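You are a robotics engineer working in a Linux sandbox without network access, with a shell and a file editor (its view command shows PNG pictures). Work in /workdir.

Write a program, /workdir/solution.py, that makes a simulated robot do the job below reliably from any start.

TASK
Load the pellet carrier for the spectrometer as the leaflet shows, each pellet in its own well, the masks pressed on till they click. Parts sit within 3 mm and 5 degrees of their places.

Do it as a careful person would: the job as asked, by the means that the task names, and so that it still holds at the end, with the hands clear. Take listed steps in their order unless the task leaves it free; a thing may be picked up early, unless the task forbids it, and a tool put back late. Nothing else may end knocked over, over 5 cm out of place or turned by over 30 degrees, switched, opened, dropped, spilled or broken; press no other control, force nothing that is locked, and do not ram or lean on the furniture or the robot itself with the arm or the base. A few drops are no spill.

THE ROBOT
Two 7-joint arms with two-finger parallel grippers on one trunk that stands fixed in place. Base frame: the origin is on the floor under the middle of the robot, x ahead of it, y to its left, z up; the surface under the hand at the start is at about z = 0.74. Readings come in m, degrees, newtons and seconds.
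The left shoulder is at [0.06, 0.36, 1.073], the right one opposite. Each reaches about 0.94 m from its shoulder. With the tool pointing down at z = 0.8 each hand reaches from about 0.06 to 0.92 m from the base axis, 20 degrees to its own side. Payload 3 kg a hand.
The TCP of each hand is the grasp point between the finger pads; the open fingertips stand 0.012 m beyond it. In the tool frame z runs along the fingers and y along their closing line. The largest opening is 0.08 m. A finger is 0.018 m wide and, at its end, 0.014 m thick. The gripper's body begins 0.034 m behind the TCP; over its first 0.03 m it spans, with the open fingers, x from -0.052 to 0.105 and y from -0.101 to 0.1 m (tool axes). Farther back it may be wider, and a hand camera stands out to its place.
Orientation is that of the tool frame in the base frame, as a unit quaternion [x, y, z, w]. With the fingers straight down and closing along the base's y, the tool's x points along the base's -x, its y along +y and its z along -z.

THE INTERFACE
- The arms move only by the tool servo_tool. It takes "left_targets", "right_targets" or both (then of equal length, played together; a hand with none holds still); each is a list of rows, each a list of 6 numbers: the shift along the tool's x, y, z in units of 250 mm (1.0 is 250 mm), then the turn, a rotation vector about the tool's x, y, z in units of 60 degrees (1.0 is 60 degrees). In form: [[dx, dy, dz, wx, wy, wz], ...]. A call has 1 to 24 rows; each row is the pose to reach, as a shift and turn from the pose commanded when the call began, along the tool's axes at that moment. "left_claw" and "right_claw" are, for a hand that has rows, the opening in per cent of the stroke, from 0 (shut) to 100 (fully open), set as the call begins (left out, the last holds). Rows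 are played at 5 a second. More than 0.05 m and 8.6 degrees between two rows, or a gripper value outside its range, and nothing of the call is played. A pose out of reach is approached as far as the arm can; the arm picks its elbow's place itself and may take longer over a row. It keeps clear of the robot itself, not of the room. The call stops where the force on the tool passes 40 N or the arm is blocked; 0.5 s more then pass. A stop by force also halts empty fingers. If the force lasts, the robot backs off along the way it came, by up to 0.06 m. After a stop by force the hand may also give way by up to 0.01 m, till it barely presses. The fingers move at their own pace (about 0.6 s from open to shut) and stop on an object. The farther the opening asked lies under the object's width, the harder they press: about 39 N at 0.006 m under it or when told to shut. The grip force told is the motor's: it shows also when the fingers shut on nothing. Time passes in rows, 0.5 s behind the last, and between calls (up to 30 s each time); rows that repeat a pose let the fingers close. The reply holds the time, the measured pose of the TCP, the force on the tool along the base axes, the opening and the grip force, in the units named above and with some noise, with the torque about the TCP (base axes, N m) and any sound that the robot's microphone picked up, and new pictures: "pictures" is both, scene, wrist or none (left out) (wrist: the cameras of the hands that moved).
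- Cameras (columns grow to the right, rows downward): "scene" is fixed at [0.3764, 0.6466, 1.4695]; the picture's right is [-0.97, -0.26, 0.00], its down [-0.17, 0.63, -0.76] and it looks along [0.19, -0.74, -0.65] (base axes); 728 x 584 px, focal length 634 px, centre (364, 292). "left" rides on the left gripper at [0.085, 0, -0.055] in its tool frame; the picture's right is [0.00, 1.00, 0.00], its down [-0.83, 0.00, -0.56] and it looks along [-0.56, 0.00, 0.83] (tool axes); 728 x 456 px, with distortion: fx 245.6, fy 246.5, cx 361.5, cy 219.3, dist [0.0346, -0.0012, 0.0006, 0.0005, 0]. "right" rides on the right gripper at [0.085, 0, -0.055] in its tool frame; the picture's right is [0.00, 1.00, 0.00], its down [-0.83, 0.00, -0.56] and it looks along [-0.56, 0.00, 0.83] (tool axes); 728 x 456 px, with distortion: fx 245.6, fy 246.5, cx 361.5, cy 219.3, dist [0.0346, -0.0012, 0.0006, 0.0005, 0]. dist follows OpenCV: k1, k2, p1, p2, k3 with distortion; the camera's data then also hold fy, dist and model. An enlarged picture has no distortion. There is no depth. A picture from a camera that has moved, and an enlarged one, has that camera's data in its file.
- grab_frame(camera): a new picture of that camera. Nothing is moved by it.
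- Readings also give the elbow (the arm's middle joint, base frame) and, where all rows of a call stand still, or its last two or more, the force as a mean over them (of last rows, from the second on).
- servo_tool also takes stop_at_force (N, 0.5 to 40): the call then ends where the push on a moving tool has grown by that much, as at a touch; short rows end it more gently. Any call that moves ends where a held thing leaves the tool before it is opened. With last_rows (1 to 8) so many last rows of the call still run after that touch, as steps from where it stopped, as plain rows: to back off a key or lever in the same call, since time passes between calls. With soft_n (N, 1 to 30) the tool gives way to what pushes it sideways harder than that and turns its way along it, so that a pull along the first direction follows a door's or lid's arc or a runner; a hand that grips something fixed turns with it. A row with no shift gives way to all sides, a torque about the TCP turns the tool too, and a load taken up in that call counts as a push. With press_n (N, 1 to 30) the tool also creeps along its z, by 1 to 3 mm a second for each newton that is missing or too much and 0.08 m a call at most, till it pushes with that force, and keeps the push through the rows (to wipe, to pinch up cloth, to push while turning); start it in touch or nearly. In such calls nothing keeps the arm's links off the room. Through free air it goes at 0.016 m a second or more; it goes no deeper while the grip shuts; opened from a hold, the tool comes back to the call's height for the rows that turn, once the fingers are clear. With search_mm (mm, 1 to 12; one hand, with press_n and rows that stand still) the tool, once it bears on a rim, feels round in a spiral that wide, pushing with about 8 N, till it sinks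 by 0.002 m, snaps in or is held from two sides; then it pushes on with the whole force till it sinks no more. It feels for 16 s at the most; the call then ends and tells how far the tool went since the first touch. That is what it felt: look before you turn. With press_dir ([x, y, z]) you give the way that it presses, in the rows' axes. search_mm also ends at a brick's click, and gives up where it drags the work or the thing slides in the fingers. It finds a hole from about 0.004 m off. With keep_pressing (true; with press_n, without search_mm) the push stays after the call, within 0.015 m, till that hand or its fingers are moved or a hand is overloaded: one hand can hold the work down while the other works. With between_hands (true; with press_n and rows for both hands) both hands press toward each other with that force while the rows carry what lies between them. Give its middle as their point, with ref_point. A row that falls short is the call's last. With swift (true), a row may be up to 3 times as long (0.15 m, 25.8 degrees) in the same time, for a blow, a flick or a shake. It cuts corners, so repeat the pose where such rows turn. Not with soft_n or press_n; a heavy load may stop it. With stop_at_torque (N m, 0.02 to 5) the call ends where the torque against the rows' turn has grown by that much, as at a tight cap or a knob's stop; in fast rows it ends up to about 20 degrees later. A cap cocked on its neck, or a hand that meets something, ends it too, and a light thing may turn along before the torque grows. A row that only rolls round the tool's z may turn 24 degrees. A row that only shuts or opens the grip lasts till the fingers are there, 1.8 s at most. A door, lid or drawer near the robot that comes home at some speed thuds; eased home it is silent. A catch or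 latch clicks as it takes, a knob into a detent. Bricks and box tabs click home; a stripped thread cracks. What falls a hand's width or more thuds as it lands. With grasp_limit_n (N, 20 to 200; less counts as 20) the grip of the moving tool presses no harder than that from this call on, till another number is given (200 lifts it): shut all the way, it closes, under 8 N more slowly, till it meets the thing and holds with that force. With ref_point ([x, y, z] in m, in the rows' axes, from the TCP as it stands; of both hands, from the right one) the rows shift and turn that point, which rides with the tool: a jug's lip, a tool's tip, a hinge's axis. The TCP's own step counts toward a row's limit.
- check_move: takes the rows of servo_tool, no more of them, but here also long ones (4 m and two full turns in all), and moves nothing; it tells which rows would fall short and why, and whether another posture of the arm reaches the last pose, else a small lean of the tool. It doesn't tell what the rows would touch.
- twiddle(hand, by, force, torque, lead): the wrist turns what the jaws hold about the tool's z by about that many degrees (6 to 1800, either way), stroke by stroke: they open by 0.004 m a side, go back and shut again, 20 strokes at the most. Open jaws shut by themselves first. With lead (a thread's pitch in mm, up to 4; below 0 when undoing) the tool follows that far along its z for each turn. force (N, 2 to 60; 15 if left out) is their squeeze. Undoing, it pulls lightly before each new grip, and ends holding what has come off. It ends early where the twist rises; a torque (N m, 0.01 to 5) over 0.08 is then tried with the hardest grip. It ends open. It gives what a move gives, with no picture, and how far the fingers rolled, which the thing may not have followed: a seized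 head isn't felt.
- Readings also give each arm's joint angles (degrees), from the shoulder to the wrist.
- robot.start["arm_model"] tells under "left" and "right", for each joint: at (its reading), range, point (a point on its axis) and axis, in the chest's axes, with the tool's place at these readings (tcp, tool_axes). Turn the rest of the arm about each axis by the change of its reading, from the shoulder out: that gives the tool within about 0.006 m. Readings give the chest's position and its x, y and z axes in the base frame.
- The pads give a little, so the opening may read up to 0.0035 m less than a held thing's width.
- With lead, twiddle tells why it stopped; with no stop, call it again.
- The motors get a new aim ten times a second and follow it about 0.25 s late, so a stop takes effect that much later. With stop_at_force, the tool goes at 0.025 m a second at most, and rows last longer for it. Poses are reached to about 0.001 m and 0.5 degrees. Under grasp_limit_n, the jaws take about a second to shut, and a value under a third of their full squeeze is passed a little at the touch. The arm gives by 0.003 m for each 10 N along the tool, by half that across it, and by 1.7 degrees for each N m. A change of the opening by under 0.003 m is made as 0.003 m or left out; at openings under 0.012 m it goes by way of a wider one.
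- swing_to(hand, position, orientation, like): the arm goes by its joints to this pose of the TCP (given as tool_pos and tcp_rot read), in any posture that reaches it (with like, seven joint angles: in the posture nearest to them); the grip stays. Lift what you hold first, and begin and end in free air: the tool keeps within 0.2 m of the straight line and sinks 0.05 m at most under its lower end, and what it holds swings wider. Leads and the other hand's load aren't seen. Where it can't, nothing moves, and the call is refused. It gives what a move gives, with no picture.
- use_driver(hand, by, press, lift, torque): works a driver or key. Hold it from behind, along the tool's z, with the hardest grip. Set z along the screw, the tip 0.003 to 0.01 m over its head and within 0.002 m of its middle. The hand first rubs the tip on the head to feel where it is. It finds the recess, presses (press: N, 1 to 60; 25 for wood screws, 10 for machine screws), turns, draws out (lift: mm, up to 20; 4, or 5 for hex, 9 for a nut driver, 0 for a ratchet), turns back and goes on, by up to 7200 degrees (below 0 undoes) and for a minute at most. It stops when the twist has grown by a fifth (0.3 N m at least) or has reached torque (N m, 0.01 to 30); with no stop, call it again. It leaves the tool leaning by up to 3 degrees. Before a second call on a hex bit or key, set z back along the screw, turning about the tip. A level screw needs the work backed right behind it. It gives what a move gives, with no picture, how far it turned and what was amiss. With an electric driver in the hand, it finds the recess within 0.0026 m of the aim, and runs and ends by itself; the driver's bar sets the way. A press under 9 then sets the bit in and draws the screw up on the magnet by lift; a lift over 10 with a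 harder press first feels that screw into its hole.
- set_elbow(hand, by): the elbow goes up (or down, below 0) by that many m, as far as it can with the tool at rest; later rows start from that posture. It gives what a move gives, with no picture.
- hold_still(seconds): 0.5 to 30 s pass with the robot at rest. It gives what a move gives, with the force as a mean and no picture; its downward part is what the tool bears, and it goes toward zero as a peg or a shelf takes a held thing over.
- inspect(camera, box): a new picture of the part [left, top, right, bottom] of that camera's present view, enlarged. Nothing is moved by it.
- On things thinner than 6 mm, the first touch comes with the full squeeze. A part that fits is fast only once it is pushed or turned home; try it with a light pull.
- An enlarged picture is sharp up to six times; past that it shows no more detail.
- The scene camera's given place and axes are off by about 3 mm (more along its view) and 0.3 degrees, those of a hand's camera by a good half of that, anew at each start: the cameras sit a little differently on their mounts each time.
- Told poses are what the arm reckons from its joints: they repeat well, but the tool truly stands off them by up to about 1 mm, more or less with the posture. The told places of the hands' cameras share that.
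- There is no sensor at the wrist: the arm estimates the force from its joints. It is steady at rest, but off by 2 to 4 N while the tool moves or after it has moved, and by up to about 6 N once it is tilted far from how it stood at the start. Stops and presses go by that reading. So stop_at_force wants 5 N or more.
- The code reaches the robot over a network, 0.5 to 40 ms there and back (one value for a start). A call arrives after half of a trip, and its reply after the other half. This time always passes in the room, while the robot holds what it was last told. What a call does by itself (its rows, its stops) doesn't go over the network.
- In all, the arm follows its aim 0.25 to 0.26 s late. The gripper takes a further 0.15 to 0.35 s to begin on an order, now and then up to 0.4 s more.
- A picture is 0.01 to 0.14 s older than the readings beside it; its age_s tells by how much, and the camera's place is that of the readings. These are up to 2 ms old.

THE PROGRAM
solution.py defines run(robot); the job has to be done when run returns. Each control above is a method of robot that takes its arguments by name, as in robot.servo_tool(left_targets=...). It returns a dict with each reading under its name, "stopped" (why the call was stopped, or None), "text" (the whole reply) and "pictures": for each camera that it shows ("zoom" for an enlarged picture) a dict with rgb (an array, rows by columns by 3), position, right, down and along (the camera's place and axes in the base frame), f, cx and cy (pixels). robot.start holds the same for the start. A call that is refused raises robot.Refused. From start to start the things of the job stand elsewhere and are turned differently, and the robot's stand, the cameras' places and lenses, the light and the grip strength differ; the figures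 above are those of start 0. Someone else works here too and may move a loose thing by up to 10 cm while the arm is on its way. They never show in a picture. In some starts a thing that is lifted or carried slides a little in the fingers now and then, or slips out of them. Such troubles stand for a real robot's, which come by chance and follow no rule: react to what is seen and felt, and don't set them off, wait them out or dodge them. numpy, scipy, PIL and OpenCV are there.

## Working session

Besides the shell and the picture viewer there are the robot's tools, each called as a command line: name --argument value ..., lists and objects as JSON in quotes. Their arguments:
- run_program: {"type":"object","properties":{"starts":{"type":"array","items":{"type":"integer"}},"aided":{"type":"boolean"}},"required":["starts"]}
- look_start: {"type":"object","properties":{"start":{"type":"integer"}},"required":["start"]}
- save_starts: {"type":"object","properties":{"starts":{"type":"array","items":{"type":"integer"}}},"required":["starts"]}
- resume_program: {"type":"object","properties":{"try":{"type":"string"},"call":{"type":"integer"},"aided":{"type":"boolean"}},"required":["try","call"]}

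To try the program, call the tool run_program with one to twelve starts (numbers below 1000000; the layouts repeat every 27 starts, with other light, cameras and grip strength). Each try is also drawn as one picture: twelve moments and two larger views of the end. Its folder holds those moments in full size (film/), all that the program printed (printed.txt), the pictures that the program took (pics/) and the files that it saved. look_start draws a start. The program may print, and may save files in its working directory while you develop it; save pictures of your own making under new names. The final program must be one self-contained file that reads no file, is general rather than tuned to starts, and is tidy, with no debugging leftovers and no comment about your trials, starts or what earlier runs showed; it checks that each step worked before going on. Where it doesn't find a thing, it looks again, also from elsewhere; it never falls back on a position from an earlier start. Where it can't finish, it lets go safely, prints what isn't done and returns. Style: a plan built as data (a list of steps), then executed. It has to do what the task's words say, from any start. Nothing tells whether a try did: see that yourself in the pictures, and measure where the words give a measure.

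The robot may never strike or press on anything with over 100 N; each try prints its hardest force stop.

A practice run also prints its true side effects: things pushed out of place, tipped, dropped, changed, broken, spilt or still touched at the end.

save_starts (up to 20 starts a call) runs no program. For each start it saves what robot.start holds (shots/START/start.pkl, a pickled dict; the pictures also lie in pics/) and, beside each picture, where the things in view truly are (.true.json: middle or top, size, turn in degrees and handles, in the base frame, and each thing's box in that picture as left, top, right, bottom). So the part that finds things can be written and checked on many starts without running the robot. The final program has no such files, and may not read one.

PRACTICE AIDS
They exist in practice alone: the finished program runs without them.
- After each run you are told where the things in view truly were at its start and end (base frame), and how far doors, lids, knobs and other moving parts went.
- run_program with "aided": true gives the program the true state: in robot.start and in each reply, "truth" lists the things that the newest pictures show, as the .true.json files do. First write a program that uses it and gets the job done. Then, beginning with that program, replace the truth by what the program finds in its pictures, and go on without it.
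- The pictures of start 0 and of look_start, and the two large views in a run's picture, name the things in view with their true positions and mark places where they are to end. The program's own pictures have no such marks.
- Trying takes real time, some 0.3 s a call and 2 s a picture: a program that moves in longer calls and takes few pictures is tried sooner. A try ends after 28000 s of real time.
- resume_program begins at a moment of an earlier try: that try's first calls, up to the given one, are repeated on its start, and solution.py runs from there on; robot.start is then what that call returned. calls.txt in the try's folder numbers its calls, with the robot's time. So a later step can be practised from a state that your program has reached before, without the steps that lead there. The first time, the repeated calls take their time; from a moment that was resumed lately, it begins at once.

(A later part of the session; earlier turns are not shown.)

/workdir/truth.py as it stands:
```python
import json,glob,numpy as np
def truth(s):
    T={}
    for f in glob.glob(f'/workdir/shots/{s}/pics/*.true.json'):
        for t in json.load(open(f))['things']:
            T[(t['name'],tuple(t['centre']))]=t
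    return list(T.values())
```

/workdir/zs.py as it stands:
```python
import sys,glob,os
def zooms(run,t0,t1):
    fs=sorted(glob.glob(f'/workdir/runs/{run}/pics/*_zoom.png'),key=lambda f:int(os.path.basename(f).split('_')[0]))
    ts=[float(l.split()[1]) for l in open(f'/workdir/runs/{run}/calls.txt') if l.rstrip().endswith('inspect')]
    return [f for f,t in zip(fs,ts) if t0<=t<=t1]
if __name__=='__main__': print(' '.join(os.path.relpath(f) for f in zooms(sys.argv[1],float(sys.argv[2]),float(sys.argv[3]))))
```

View /workdir/pics/m1.png

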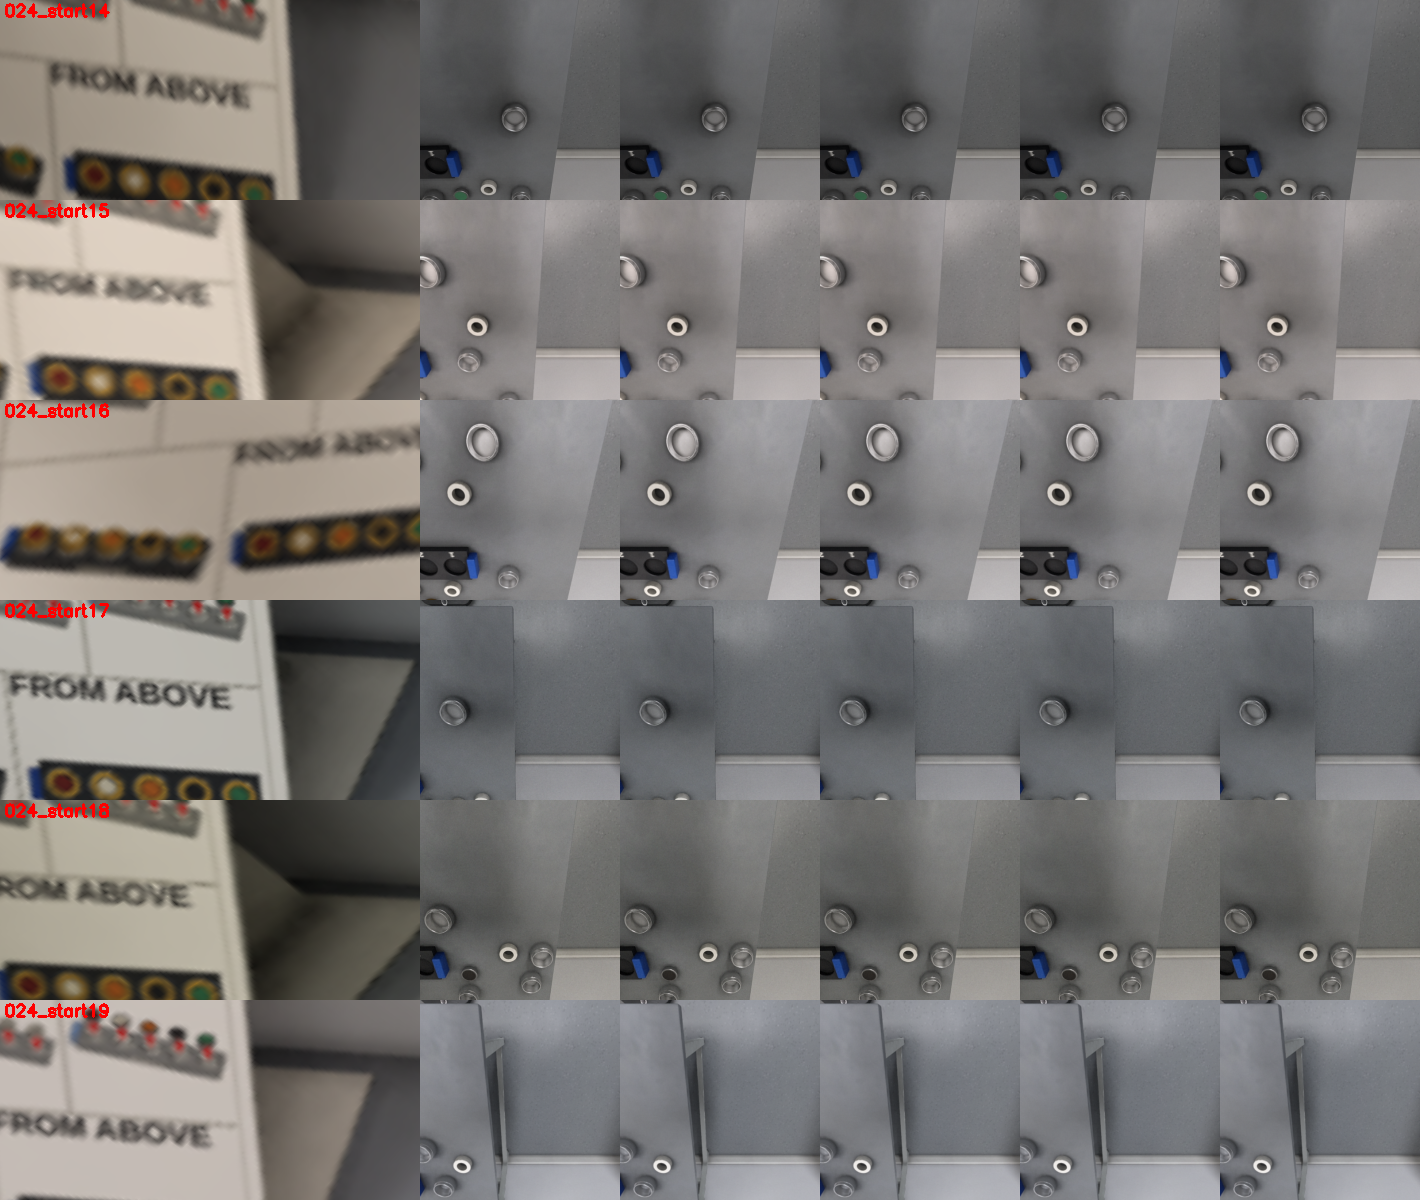

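```bash
cd /workdir && md5sum solution.py final_v1.py && wc -l solution.py && cat sheet.py && ls runs | tail -15
```

```text
9499874de7f7f9a5f19d26c9aa8ac741  solution.py
9499874de7f7f9a5f19d26c9aa8ac741  final_v1.py
1589 solution.py
# sheet.py RUN... : per start the leaflet and the last close picture of each well, with the mask measured
import os; os.environ['OMP_NUM_THREADS']='1'; os.environ['OPENBLAS_NUM_THREADS']='1'
from dev import *
from zs import zooms
from multiprocessing import Pool
cv2.setNumThreads(0)
def one(run):
    Z=zooms(run,0,1e9); vs=[View(pic(f)) for f in Z[:8]]
    for k in (0,4):
        g=table_grey(vs[k:k+4])
        for v in vs[k:k+4]: v.grey=g
    c=find_carrier(vs); L=find_leaflets(vs,c); L=min(L,key=lambda l:abs(l.middle[1]-c.middle[1]))
    s=View(pic(f'runs/{run}/pics/000_scene.png')); up=np.cos(np.radians(30))*UP+np.sin(np.radians(30))*L.back; side=np.cross(L.back,UP)
    best=None
    for f in [f'runs/{run}/pics/000_scene.png']+sorted(glob.glob(f'runs/{run}/film/*.png'))[-1:]:
        im=cv2.resize(cv2.imread(f)[:,:,::-1],s.rgb.shape[1::-1])
        u,v=np.meshgrid(np.linspace(-0.03,0.22,420),np.linspace(0.13,0.0,200))
        P=np.array([L.middle[0],L.middle[1],TABLE_Z])+u[...,None]*side+v[...,None]*up
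        best=sample(np.ascontiguousarray(im),s.project(P))
    row=[best]; info=[]
    for w in WELLS:
        for f in Z[::-1]:
            d=json.load(open(f[:-4]+'.json')); a=np.array(d['along']); o=np.array(d['position']); p=o+a*(0.7795-o[2])/a[2]
            if apart(p,c.wells[w])<0.012 and o[2]>0.87: break
        v=View(pic(f)); m=fit([v],Placed(MASK,at_height(c.wells[w],0.031)),(6,6,6),(10,10))
        info.append('z%.0f/l%.1f'%((m.foot[2]-TABLE_Z)*1e3,m.lean)); h=v.rgb.shape[0]; x=v.rgb.shape[1]//2
        row.append(cv2.resize(v.rgb[:,x-h//2:x+h//2],(200,200),interpolation=cv2.INTER_AREA))
    im=np.ascontiguousarray(np.hstack(row)); cv2.putText(im,run,(4,16),0,0.55,(255,0,0),2)
    return im,run,info
if __name__=='__main__':
    R=Pool(2).map(one,[os.path.basename(d) for a in sys.argv[1:] for d in sorted(glob.glob(f'runs/{a}*'))],1)
    for r in R: print(*r[1:])
    save([r[0] for r in R],1)
023_start114
023_start115
023_start120
023_start81
023_start82
023_start83
023_start90
023_start91
023_start92
024_start14
024_start15
024_start16
024_start17
024_start18
024_start19
```

run_program --starts '[20,21,22,23,24,25,26]'

```text
start 20: the program ran to its end; ended at 792 s after 502 calls; force stops 0; side effects: none; picture: runs/025_start20/film.png
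truly, at the start (base frame, m): pellet carrier middle [0.593, -0.146, 0.757], turned -90.0 degrees; steel holder middle [0.382, 0.015, 0.755], turned -50.0 degrees; spacer ring middle [0.721, 0.243, 0.749], turned -77.0 degrees; iron ore pellet middle [0.719, -0.26, 0.747], turned 36.0 degrees; steel holder middle [0.677, 0.139, 0.755], turned -68.0 degrees; spacer ring middle [0.688, -0.177, 0.749], turned -61.0 degrees; limestone pellet middle [0.692, -0.442, 0.747], turned 164.0 degrees; steel holder middle [0.775, -0.011, 0.755], turned -43.0 degrees; spacer ring middle [0.685, -0.063, 0.749], turned -121.0 degrees; bauxite pellet middle [0.761, -0.145, 0.747], turned -89.0 degrees; steel holder middle [0.585, 0.215, 0.755], turned -175.0 degrees; spacer ring middle [0.527, 0.068, 0.749], turned 89.0 degrees; manganese ore pellet middle [0.867, -0.448, 0.747], turned 18.0 degrees; steel holder middle [0.603, 0.073, 0.755], turned 2.0 degrees; spacer ring middle [0.795, 0.171, 0.749], turned -154.0 degrees; copper ore pellet middle [0.426, -0.169, 0.747], turned 116.0 degrees
truly, at the end (base frame, m): pellet carrier middle [0.593, -0.146, 0.757], turned -90.0 degrees; steel holder middle [0.598, -0.223, 0.764], turned -104.0 degrees; spacer ring middle [0.596, -0.018, 0.762], turned -73.0 degrees; iron ore pellet middle [0.597, -0.018, 0.778], turned 23.0 degrees; steel holder middle [0.598, -0.086, 0.764], turned -43.0 degrees; spacer ring middle [0.598, -0.29, 0.762], turned 83.0 degrees; limestone pellet middle [0.598, -0.086, 0.778], turned 166.0 degrees; steel holder middle [0.598, -0.291, 0.764], turned 103.0 degrees; spacer ring middle [0.599, -0.223, 0.762], turned -162.0 degrees; bauxite pellet middle [0.598, -0.154, 0.778], turned -114.0 degrees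; steel holder middle [0.596, -0.019, 0.764], turned -151.0 degrees; spacer ring middle [0.598, -0.154, 0.762], turned 40.0 degrees; manganese ore pellet middle [0.597, -0.223, 0.778], turned 20.0 degrees; steel holder middle [0.598, -0.154, 0.764], turned 31.0 degrees; spacer ring middle [0.598, -0.086, 0.762], turned -139.0 degrees; copper ore pellet middle [0.598, -0.291, 0.778], turned -98.0 degrees
holder in well 1: the holder is not where it was
The carrier is loaded.

start 21: the program ran to its end; ended at 1090 s after 650 calls; force stops 0; side effects: none; picture: runs/025_start21/film.png
truly, at the start (base frame, m): pellet carrier middle [0.47, -0.132, 0.757], turned 121.0 degrees; steel holder middle [0.569, 0.1, 0.755], turned -80.0 degrees; spacer ring middle [0.77, 0.129, 0.749], turned -137.0 degrees; iron ore pellet middle [0.788, -0.223, 0.747], turned -100.0 degrees; steel holder middle [0.82, 0.249, 0.755], turned -117.0 degrees; spacer ring middle [0.884, 0.161, 0.749], turned -112.0 degrees; limestone pellet middle [0.767, -0.286, 0.747], turned -15.0 degrees; steel holder middle [0.407, 0.199, 0.755], turned 94.0 degrees; spacer ring middle [0.439, 0.111, 0.749], turned -142.0 degrees; bauxite pellet middle [0.752, -0.048, 0.747], turned 165.0 degrees; steel holder middle [0.485, 0.261, 0.755], turned 20.0 degrees; spacer ring middle [0.668, 0.165, 0.749], turned -151.0 degrees; manganese ore pellet middle [0.702, -0.25, 0.747], turned -73.0 degrees; steel holder middle [0.611, 0.257, 0.755], turned -87.0 degrees; spacer ring middle [0.767, 0.056, 0.749], turned 94.0 degrees; copper ore pellet middle [0.678, -0.096, 0.747], turned -145.0 degrees
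truly, at the end (base frame, m): pellet carrier middle [0.47, -0.132, 0.757], turned 121.0 degrees; steel holder middle [0.496, -0.186, 0.764], turned 75.0 degrees; spacer ring middle [0.496, -0.186, 0.762], turned 89.0 degrees; iron ore pellet middle [0.531, -0.243, 0.778], turned -179.0 degrees; steel holder middle [0.53, -0.243, 0.764], turned 64.0 degrees; spacer ring middle [0.393, -0.009, 0.762], turned 116.0 degrees; limestone pellet middle [0.497, -0.185, 0.778], turned 141.0 degrees; steel holder middle [0.393, -0.009, 0.764], turned -25.0 degrees; spacer ring middle [0.427, -0.067, 0.762], turned 108.0 degrees; bauxite pellet middle [0.461, -0.126, 0.778], turned 0.0 degrees; steel holder middle [0.461, -0.126, 0.764], turned 179.0 degrees; spacer ring middle [0.461, -0.126, 0.762], turned 83.0 degrees; manganese ore pellet middle [0.427, -0.067, 0.778], turned 124.0 degrees; steel holder middle [0.427, -0.068, 0.764], turned 132.0 degrees; spacer ring middle [0.531, -0.243, 0.762], turned -16.0 degrees; copper ore pellet middle [0.393, -0.009, 0.778], turned -131.0 degrees
holder in well 1: the holder is not in the fingers as it was taken
spacer in well 2: the spacer is not where it was
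spacer in well 2: the spacer has slipped out of the fingers
white pellet in well 2: the pellet has slipped out of the fingers
white pellet in well 2: the pellet has slipped out of the fingers
The carrier is loaded.

start 22: the program ran to its end; ended at 911 s after 548 calls; force stops 0; side effects: none; picture: runs/025_start22/film.png
truly, at the start (base frame, m): pellet carrier middle [0.598, 0.06, 0.757], turned -88.0 degrees; spacer ring middle [0.822, 0.319, 0.749], turned -75.0 degrees; iron ore pellet middle [0.648, -0.224, 0.747], turned -6.0 degrees; steel holder middle [0.938, 0.332, 0.755], turned 109.0 degrees; spacer ring middle [0.789, 0.24, 0.749], turned -173.0 degrees; limestone pellet middle [0.415, -0.165, 0.747], turned 22.0 degrees; steel holder middle [0.694, 0.305, 0.755], turned -92.0 degrees; spacer ring middle [0.51, 0.064, 0.749], turned -176.0 degrees; bauxite pellet middle [0.854, 0.237, 0.747], turned -146.0 degrees; steel holder middle [0.371, 0.085, 0.755], turned -26.0 degrees; spacer ring middle [0.737, 0.058, 0.749], turned -180.0 degrees; manganese ore pellet middle [0.747, -0.006, 0.747], turned 143.0 degrees; steel holder middle [0.726, 0.163, 0.755], turned -90.0 degrees; spacer ring middle [0.479, -0.004, 0.749], turned 25.0 degrees; copper ore pellet middle [0.502, -0.151, 0.747], turned -110.0 degrees; mask middle [0.55, -0.244, 0.748], turned -76.0 degrees
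truly, at the end (base frame, m): pellet carrier middle [0.598, 0.06, 0.757], turned -88.0 degrees; steel holder middle [0.601, 0.119, 0.764], turned -27.0 degrees; spacer ring middle [0.599, 0.187, 0.762], turned -67.0 degrees; iron ore pellet middle [0.599, 0.187, 0.778], turned -12.0 degrees; steel holder middle [0.606, -0.085, 0.764], turned 107.0 degrees; spacer ring middle [0.6, 0.119, 0.762], turned -128.0 degrees; limestone pellet middle [0.601, 0.12, 0.778], turned 85.0 degrees; steel holder middle [0.599, 0.187, 0.764], turned -78.0 degrees; spacer ring middle [0.605, -0.017, 0.762], turned 137.0 degrees; bauxite pellet middle [0.603, 0.05, 0.778], turned -130.0 degrees; steel holder middle [0.605, -0.017, 0.764], turned -83.0 degrees; spacer ring middle [0.602, 0.05, 0.762], turned -149.0 degrees; manganese ore pellet middle [0.605, -0.017, 0.778], turned 168.0 degrees; steel holder middle [0.602, 0.05, 0.764], turned -67.0 degrees; spacer ring middle [0.606, -0.085, 0.762], turned -15.0 degrees; copper ore pellet middle [0.606, -0.086, 0.778], turned -55.0 degrees
mask in well 1: the mask is not where it was
The carrier is loaded.

start 23: the program ran to its end; ended at 2587 s after 1179 calls; force stops 0; side effects: none; picture: runs/025_start23/film.png
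truly, at the start (base frame, m): pellet carrier middle [0.526, 0.034, 0.757], turned -88.0 degrees; steel holder middle [0.71, 0.304, 0.755], turned -64.0 degrees; spacer ring middle [0.798, 0.124, 0.749], turned 7.0 degrees; iron ore pellet middle [0.8, -0.09, 0.747], turned -119.0 degrees; steel holder middle [0.625, 0.229, 0.755], turned -58.0 degrees; spacer ring middle [0.846, 0.301, 0.749], turned 172.0 degrees; limestone pellet middle [0.462, -0.369, 0.747], turned 101.0 degrees; steel holder middle [0.917, 0.369, 0.755], turned -12.0 degrees; spacer ring middle [0.78, 0.262, 0.749], turned 4.0 degrees; bauxite pellet middle [0.732, -0.069, 0.747], turned -165.0 degrees; steel holder middle [0.672, 0.046, 0.755], turned -153.0 degrees; spacer ring middle [0.635, -0.068, 0.749], turned -143.0 degrees; manganese ore pellet middle [0.824, -0.162, 0.747], turned 53.0 degrees; steel holder middle [0.947, 0.277, 0.755], turned -152.0 degrees; spacer ring middle [0.83, 0.002, 0.749], turned -152.0 degrees; copper ore pellet middle [0.549, -0.236, 0.747], turned -131.0 degrees
truly, at the end (base frame, m): pellet carrier middle [0.526, 0.034, 0.757], turned -88.0 degrees; steel holder middle [0.525, 0.161, 0.764], turned -63.0 degrees; spacer ring middle [0.528, 0.093, 0.762], turned 31.0 degrees; iron ore pellet middle [0.526, 0.16, 0.778], turned -132.0 degrees; steel holder middle [0.528, 0.093, 0.764], turned -48.0 degrees; spacer ring middle [0.534, -0.043, 0.762], turned -176.0 degrees; steel holder middle [0.534, -0.043, 0.764], turned -9.0 degrees; spacer ring middle [0.525, 0.16, 0.762], turned 7.0 degrees; bauxite pellet middle [0.531, 0.025, 0.778], turned 179.0 degrees; steel holder middle [0.531, 0.025, 0.764], turned -119.0 degrees; spacer ring middle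 [0.531, 0.025, 0.762], turned -100.0 degrees; manganese ore pellet middle [0.534, -0.043, 0.778], turned 7.0 degrees; steel holder middle [0.537, -0.11, 0.764], turned -138.0 degrees; spacer ring middle [0.537, -0.11, 0.762], turned -103.0 degrees; copper ore pellet middle [0.537, -0.11, 0.778], turned -71.0 degrees; mask middle [0.534, -0.043, 0.779], turned -79.0 degrees
holder in well 1: the left hand did not get to its goal (it fell short)
The carrier is loaded.

start 24: the program ran to its end; ended at 750 s after 480 calls; force stops 0; side effects: none; picture: runs/025_start24/film.png
truly, at the start (base frame, m): pellet carrier middle [0.593, -0.096, 0.757], turned -90.0 degrees; steel holder middle [0.401, 0.246, 0.755], turned -103.0 degrees; spacer ring middle [0.857, 0.159, 0.749], turned 61.0 degrees; iron ore pellet middle [0.779, -0.203, 0.747], turned -79.0 degrees; steel holder middle [0.516, 0.162, 0.755], turned 61.0 degrees; spacer ring middle [0.631, 0.135, 0.749], turned -52.0 degrees; limestone pellet middle [0.753, -0.092, 0.747], turned -7.0 degrees; steel holder middle [0.708, -0.194, 0.755], turned 18.0 degrees; spacer ring middle [0.694, 0.25, 0.749], turned 10.0 degrees; bauxite pellet middle [0.823, -0.457, 0.747], turned -154.0 degrees; steel holder middle [0.694, -0.004, 0.755], turned -28.0 degrees; spacer ring middle [0.78, -0.007, 0.749], turned -128.0 degrees; manganese ore pellet middle [0.47, -0.051, 0.747], turned -49.0 degrees; steel holder middle [0.886, 0.231, 0.755], turned -101.0 degrees; spacer ring middle [0.468, 0.033, 0.749], turned 35.0 degrees; copper ore pellet middle [0.686, -0.275, 0.747], turned 96.0 degrees
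truly, at the end (base frame, m): pellet carrier middle [0.593, -0.096, 0.757], turned -90.0 degrees; steel holder middle [0.598, 0.032, 0.764], turned -169.0 degrees; spacer ring middle [0.598, -0.172, 0.762], turned 79.0 degrees; iron ore pellet middle [0.598, 0.031, 0.778], turned -136.0 degrees; steel holder middle [0.598, -0.038, 0.764], turned 90.0 degrees; spacer ring middle [0.598, -0.037, 0.762], turned -25.0 degrees; limestone pellet middle [0.598, -0.038, 0.778], turned -22.0 degrees; steel holder middle [0.598, -0.172, 0.764], turned -11.0 degrees; spacer ring middle [0.598, 0.032, 0.762], turned 15.0 degrees; bauxite pellet middle [0.597, -0.105, 0.778], turned -151.0 degrees; steel holder middle [0.597, -0.105, 0.764], turned 9.0 degrees; spacer ring middle [0.597, -0.241, 0.762], turned -159.0 degrees; manganese ore pellet middle [0.597, -0.172, 0.778], turned -82.0 degrees; steel holder middle [0.597, -0.241, 0.764], turned -136.0 degrees; spacer ring middle [0.597, -0.106, 0.762], turned 70.0 degrees; copper ore pellet middle [0.597, -0.241, 0.778], turned 73.0 degrees
The carrier is loaded.

start 25: the program ran to its end; ended at 1046 s after 641 calls; force stops 0; side effects: none; picture: runs/025_start25/film.png
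truly, at the start (base frame, m): pellet carrier middle [0.593, -0.046, 0.757], turned -90.0 degrees; steel holder middle [0.461, -0.027, 0.755], turned -147.0 degrees; spacer ring middle [0.616, 0.214, 0.749], turned 115.0 degrees; iron ore pellet middle [0.572, -0.284, 0.747], turned 23.0 degrees; steel holder middle [0.418, 0.244, 0.755], turned -12.0 degrees; spacer ring middle [0.579, 0.348, 0.749], turned -148.0 degrees; limestone pellet middle [0.656, -0.311, 0.747], turned 84.0 degrees; steel holder middle [0.724, 0.204, 0.755], turned -176.0 degrees; spacer ring middle [0.731, 0.046, 0.749], turned 3.0 degrees; bauxite pellet middle [0.455, -0.097, 0.747], turned -1.0 degrees; steel holder middle [0.394, 0.069, 0.755], turned 88.0 degrees; spacer ring middle [0.486, 0.054, 0.749], turned 60.0 degrees; manganese ore pellet middle [0.691, -0.023, 0.747], turned -14.0 degrees; steel holder middle [0.922, 0.266, 0.755], turned 35.0 degrees; spacer ring middle [0.678, 0.127, 0.749], turned -85.0 degrees; copper ore pellet middle [0.546, 0.198, 0.747], turned 3.0 degrees
truly, at the end (base frame, m): pellet carrier middle [0.593, -0.046, 0.757], turned -90.0 degrees; steel holder middle [0.598, -0.123, 0.764], turned -99.0 degrees; spacer ring middle [0.597, 0.014, 0.762], turned 140.0 degrees; iron ore pellet middle [0.596, 0.081, 0.778], turned 12.0 degrees; steel holder middle [0.597, 0.082, 0.764], turned -76.0 degrees; spacer ring middle [0.597, 0.082, 0.762], turned -130.0 degrees; limestone pellet middle [0.597, 0.013, 0.778], turned 74.0 degrees; steel holder middle [0.597, 0.013, 0.764], turned -168.0 degrees; spacer ring middle [0.597, -0.19, 0.762], turned -32.0 degrees; bauxite pellet middle [0.596, -0.054, 0.778], turned 44.0 degrees; steel holder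 middle [0.596, -0.054, 0.764], turned 126.0 degrees; spacer ring middle [0.598, -0.123, 0.762], turned 12.0 degrees; manganese ore pellet middle [0.598, -0.122, 0.778], turned 22.0 degrees; steel holder middle [0.597, -0.19, 0.764], turned 26.0 degrees; spacer ring middle [0.596, -0.054, 0.762], turned -47.0 degrees; copper ore pellet middle [0.597, -0.19, 0.778], turned 56.0 degrees
holder in well 3: the holder has slipped out of the fingers
spacer in well 1: the spacer has slipped out of the fingers
spacer in well 2: the spacer has slipped out of the fingers
green pellet in well 5: the pellet has slipped out of the fingers
The carrier is loaded.

start 26: the program ran to its end; ended at 763 s after 472 calls; force stops 0; side effects: none; picture: runs/025_start26/film.png
truly, at the start (base frame, m): pellet carrier middle [0.628, 0.063, 0.757], turned -91.0 degrees; steel holder middle [0.453, 0.356, 0.755], turned 118.0 degrees; spacer ring middle [0.824, 0.424, 0.749], turned -25.0 degrees; iron ore pellet middle [0.832, -0.034, 0.747], turned 143.0 degrees; steel holder middle [0.799, 0.342, 0.755], turned -60.0 degrees; spacer ring middle [0.674, 0.393, 0.749], turned 22.0 degrees; limestone pellet middle [0.786, -0.174, 0.747], turned 149.0 degrees; steel holder middle [0.663, 0.295, 0.755], turned 172.0 degrees; spacer ring middle [0.936, 0.344, 0.749], turned -54.0 degrees; bauxite pellet middle [0.738, 0.129, 0.747], turned 71.0 degrees; steel holder middle [0.453, 0.225, 0.755], turned 6.0 degrees; spacer ring middle [0.732, -0.006, 0.749], turned 101.0 degrees; manganese ore pellet middle [0.733, -0.073, 0.747], turned -97.0 degrees; steel holder middle [0.82, 0.193, 0.755], turned 59.0 degrees; spacer ring middle [0.487, 0.11, 0.749], turned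 112.0 degrees; copper ore pellet middle [0.504, -0.001, 0.747], turned -8.0 degrees
truly, at the end (base frame, m): pellet carrier middle [0.628, 0.063, 0.757], turned -91.0 degrees; steel holder middle [0.633, 0.191, 0.764], turned 123.0 degrees; spacer ring middle [0.633, 0.191, 0.762], turned -26.0 degrees; iron ore pellet middle [0.633, 0.191, 0.778], turned 167.0 degrees; steel holder middle [0.633, 0.122, 0.764], turned -59.0 degrees; spacer ring middle [0.633, 0.123, 0.762], turned 29.0 degrees; limestone pellet middle [0.634, 0.122, 0.778], turned 134.0 degrees; steel holder middle [0.632, 0.054, 0.764], turned 169.0 degrees; spacer ring middle [0.63, -0.082, 0.762], turned -47.0 degrees; bauxite pellet middle [0.633, 0.054, 0.778], turned 85.0 degrees; steel holder middle [0.632, -0.013, 0.764], turned 16.0 degrees; spacer ring middle [0.632, -0.013, 0.762], turned 67.0 degrees; manganese ore pellet middle [0.631, -0.013, 0.778], turned -125.0 degrees; steel holder middle [0.63, -0.082, 0.764], turned 56.0 degrees; spacer ring middle [0.632, 0.054, 0.762], turned 149.0 degrees; copper ore pellet middle [0.63, -0.082, 0.778], turned 38.0 degrees
The carrier is loaded.
```

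```bash
cd /workdir && cat runs/025_start23/printed.txt; head -5 runs/025_start23/calls.txt | cut -c1-250; wc -l runs/025_start23/calls.txt; cat zs.py; cat dev.py; cat ev.sh
```

```text
holder in well 1: the left hand did not get to its goal (it fell short)
The carrier is loaded.
1 2.1 s servo_tool
2 4.0 s swing_to
3 5.9 s servo_tool
4 5.9 s inspect
5 8.2 s servo_tool
1179 runs/025_start23/calls.txt
import sys,glob,os
def zooms(run,t0,t1):
    fs=sorted(glob.glob(f'/workdir/runs/{run}/pics/*_zoom.png'),key=lambda f:int(os.path.basename(f).split('_')[0]))
    ts=[float(l.split()[1]) for l in open(f'/workdir/runs/{run}/calls.txt') if l.rstrip().endswith('inspect')]
    return [f for f,t in zip(fs,ts) if t0<=t<=t1]
if __name__=='__main__': print(' '.join(os.path.relpath(f) for f in zooms(sys.argv[1],float(sys.argv[2]),float(sys.argv[3]))))
import json,glob,sys,time,numpy as np,cv2
np.set_printoptions(suppress=True,linewidth=170,precision=4)
import os
src=''.join(open(f).read() for f in sorted(glob.glob('/workdir/src/[a-z]_*.py')))
exec(compile(src,'sol','exec'))
from truth import truth
def pic(f):
    d=json.load(open(f[:-4]+'.json')); d['rgb']=cv2.imread(f)[:,:,::-1].copy(); return d
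def draw(v,parts,others=(),scale=1):
    im=cv2.resize(v.rgb,None,fx=scale,fy=scale,interpolation=cv2.INTER_CUBIC)
    for p in parts:
        pts,_=v.outline(p,others)
        for u in v.project(p.foot+pts@p.axes.T): cv2.circle(im,(int((u[0]+.5)*scale),int((u[1]+.5)*scale)),1,(255,0,255),-1)
    return im
def save(ims,cols,f='pics/m1.png',s=1):
    h=max(i.shape[0] for i in ims); w=max(i.shape[1] for i in ims); rows=(len(ims)+cols-1)//cols
    M=np.zeros((rows*h,cols*w,3),np.uint8)
    for k,i in enumerate(ims): M[k//cols*h:k//cols*h+i.shape[0],k%cols*w:k%cols*w+i.shape[1]]=i if i.ndim==3 else i[...,None]
    if s!=1: M=cv2.resize(M,None,fx=s,fy=s,interpolation=cv2.INTER_AREA)
    cv2.imwrite(f,M[:,:,::-1])
NAME={'steel holder':'holder','spacer ring':'spacer','iron ore pellet':'red','limestone pellet':'white','bauxite pellet':'orange','manganese ore pellet':'black','copper ore pellet':'green'}
#!/bin/bash
# ev.sh NNN: the events of each start of a run
for d in runs/$1_start*; do echo "== $d $(tail -1 $d/printed.txt | cut -c1-150) t=$(tail -1 $d/log.txt | cut -c1-7)"; grep -E "SETBACK|count_in|GIVEUP|INJECT|grip stray" $d/log.txt | sed 's/Setback(//; s/, /,/g' | cut -c1-140; done
```

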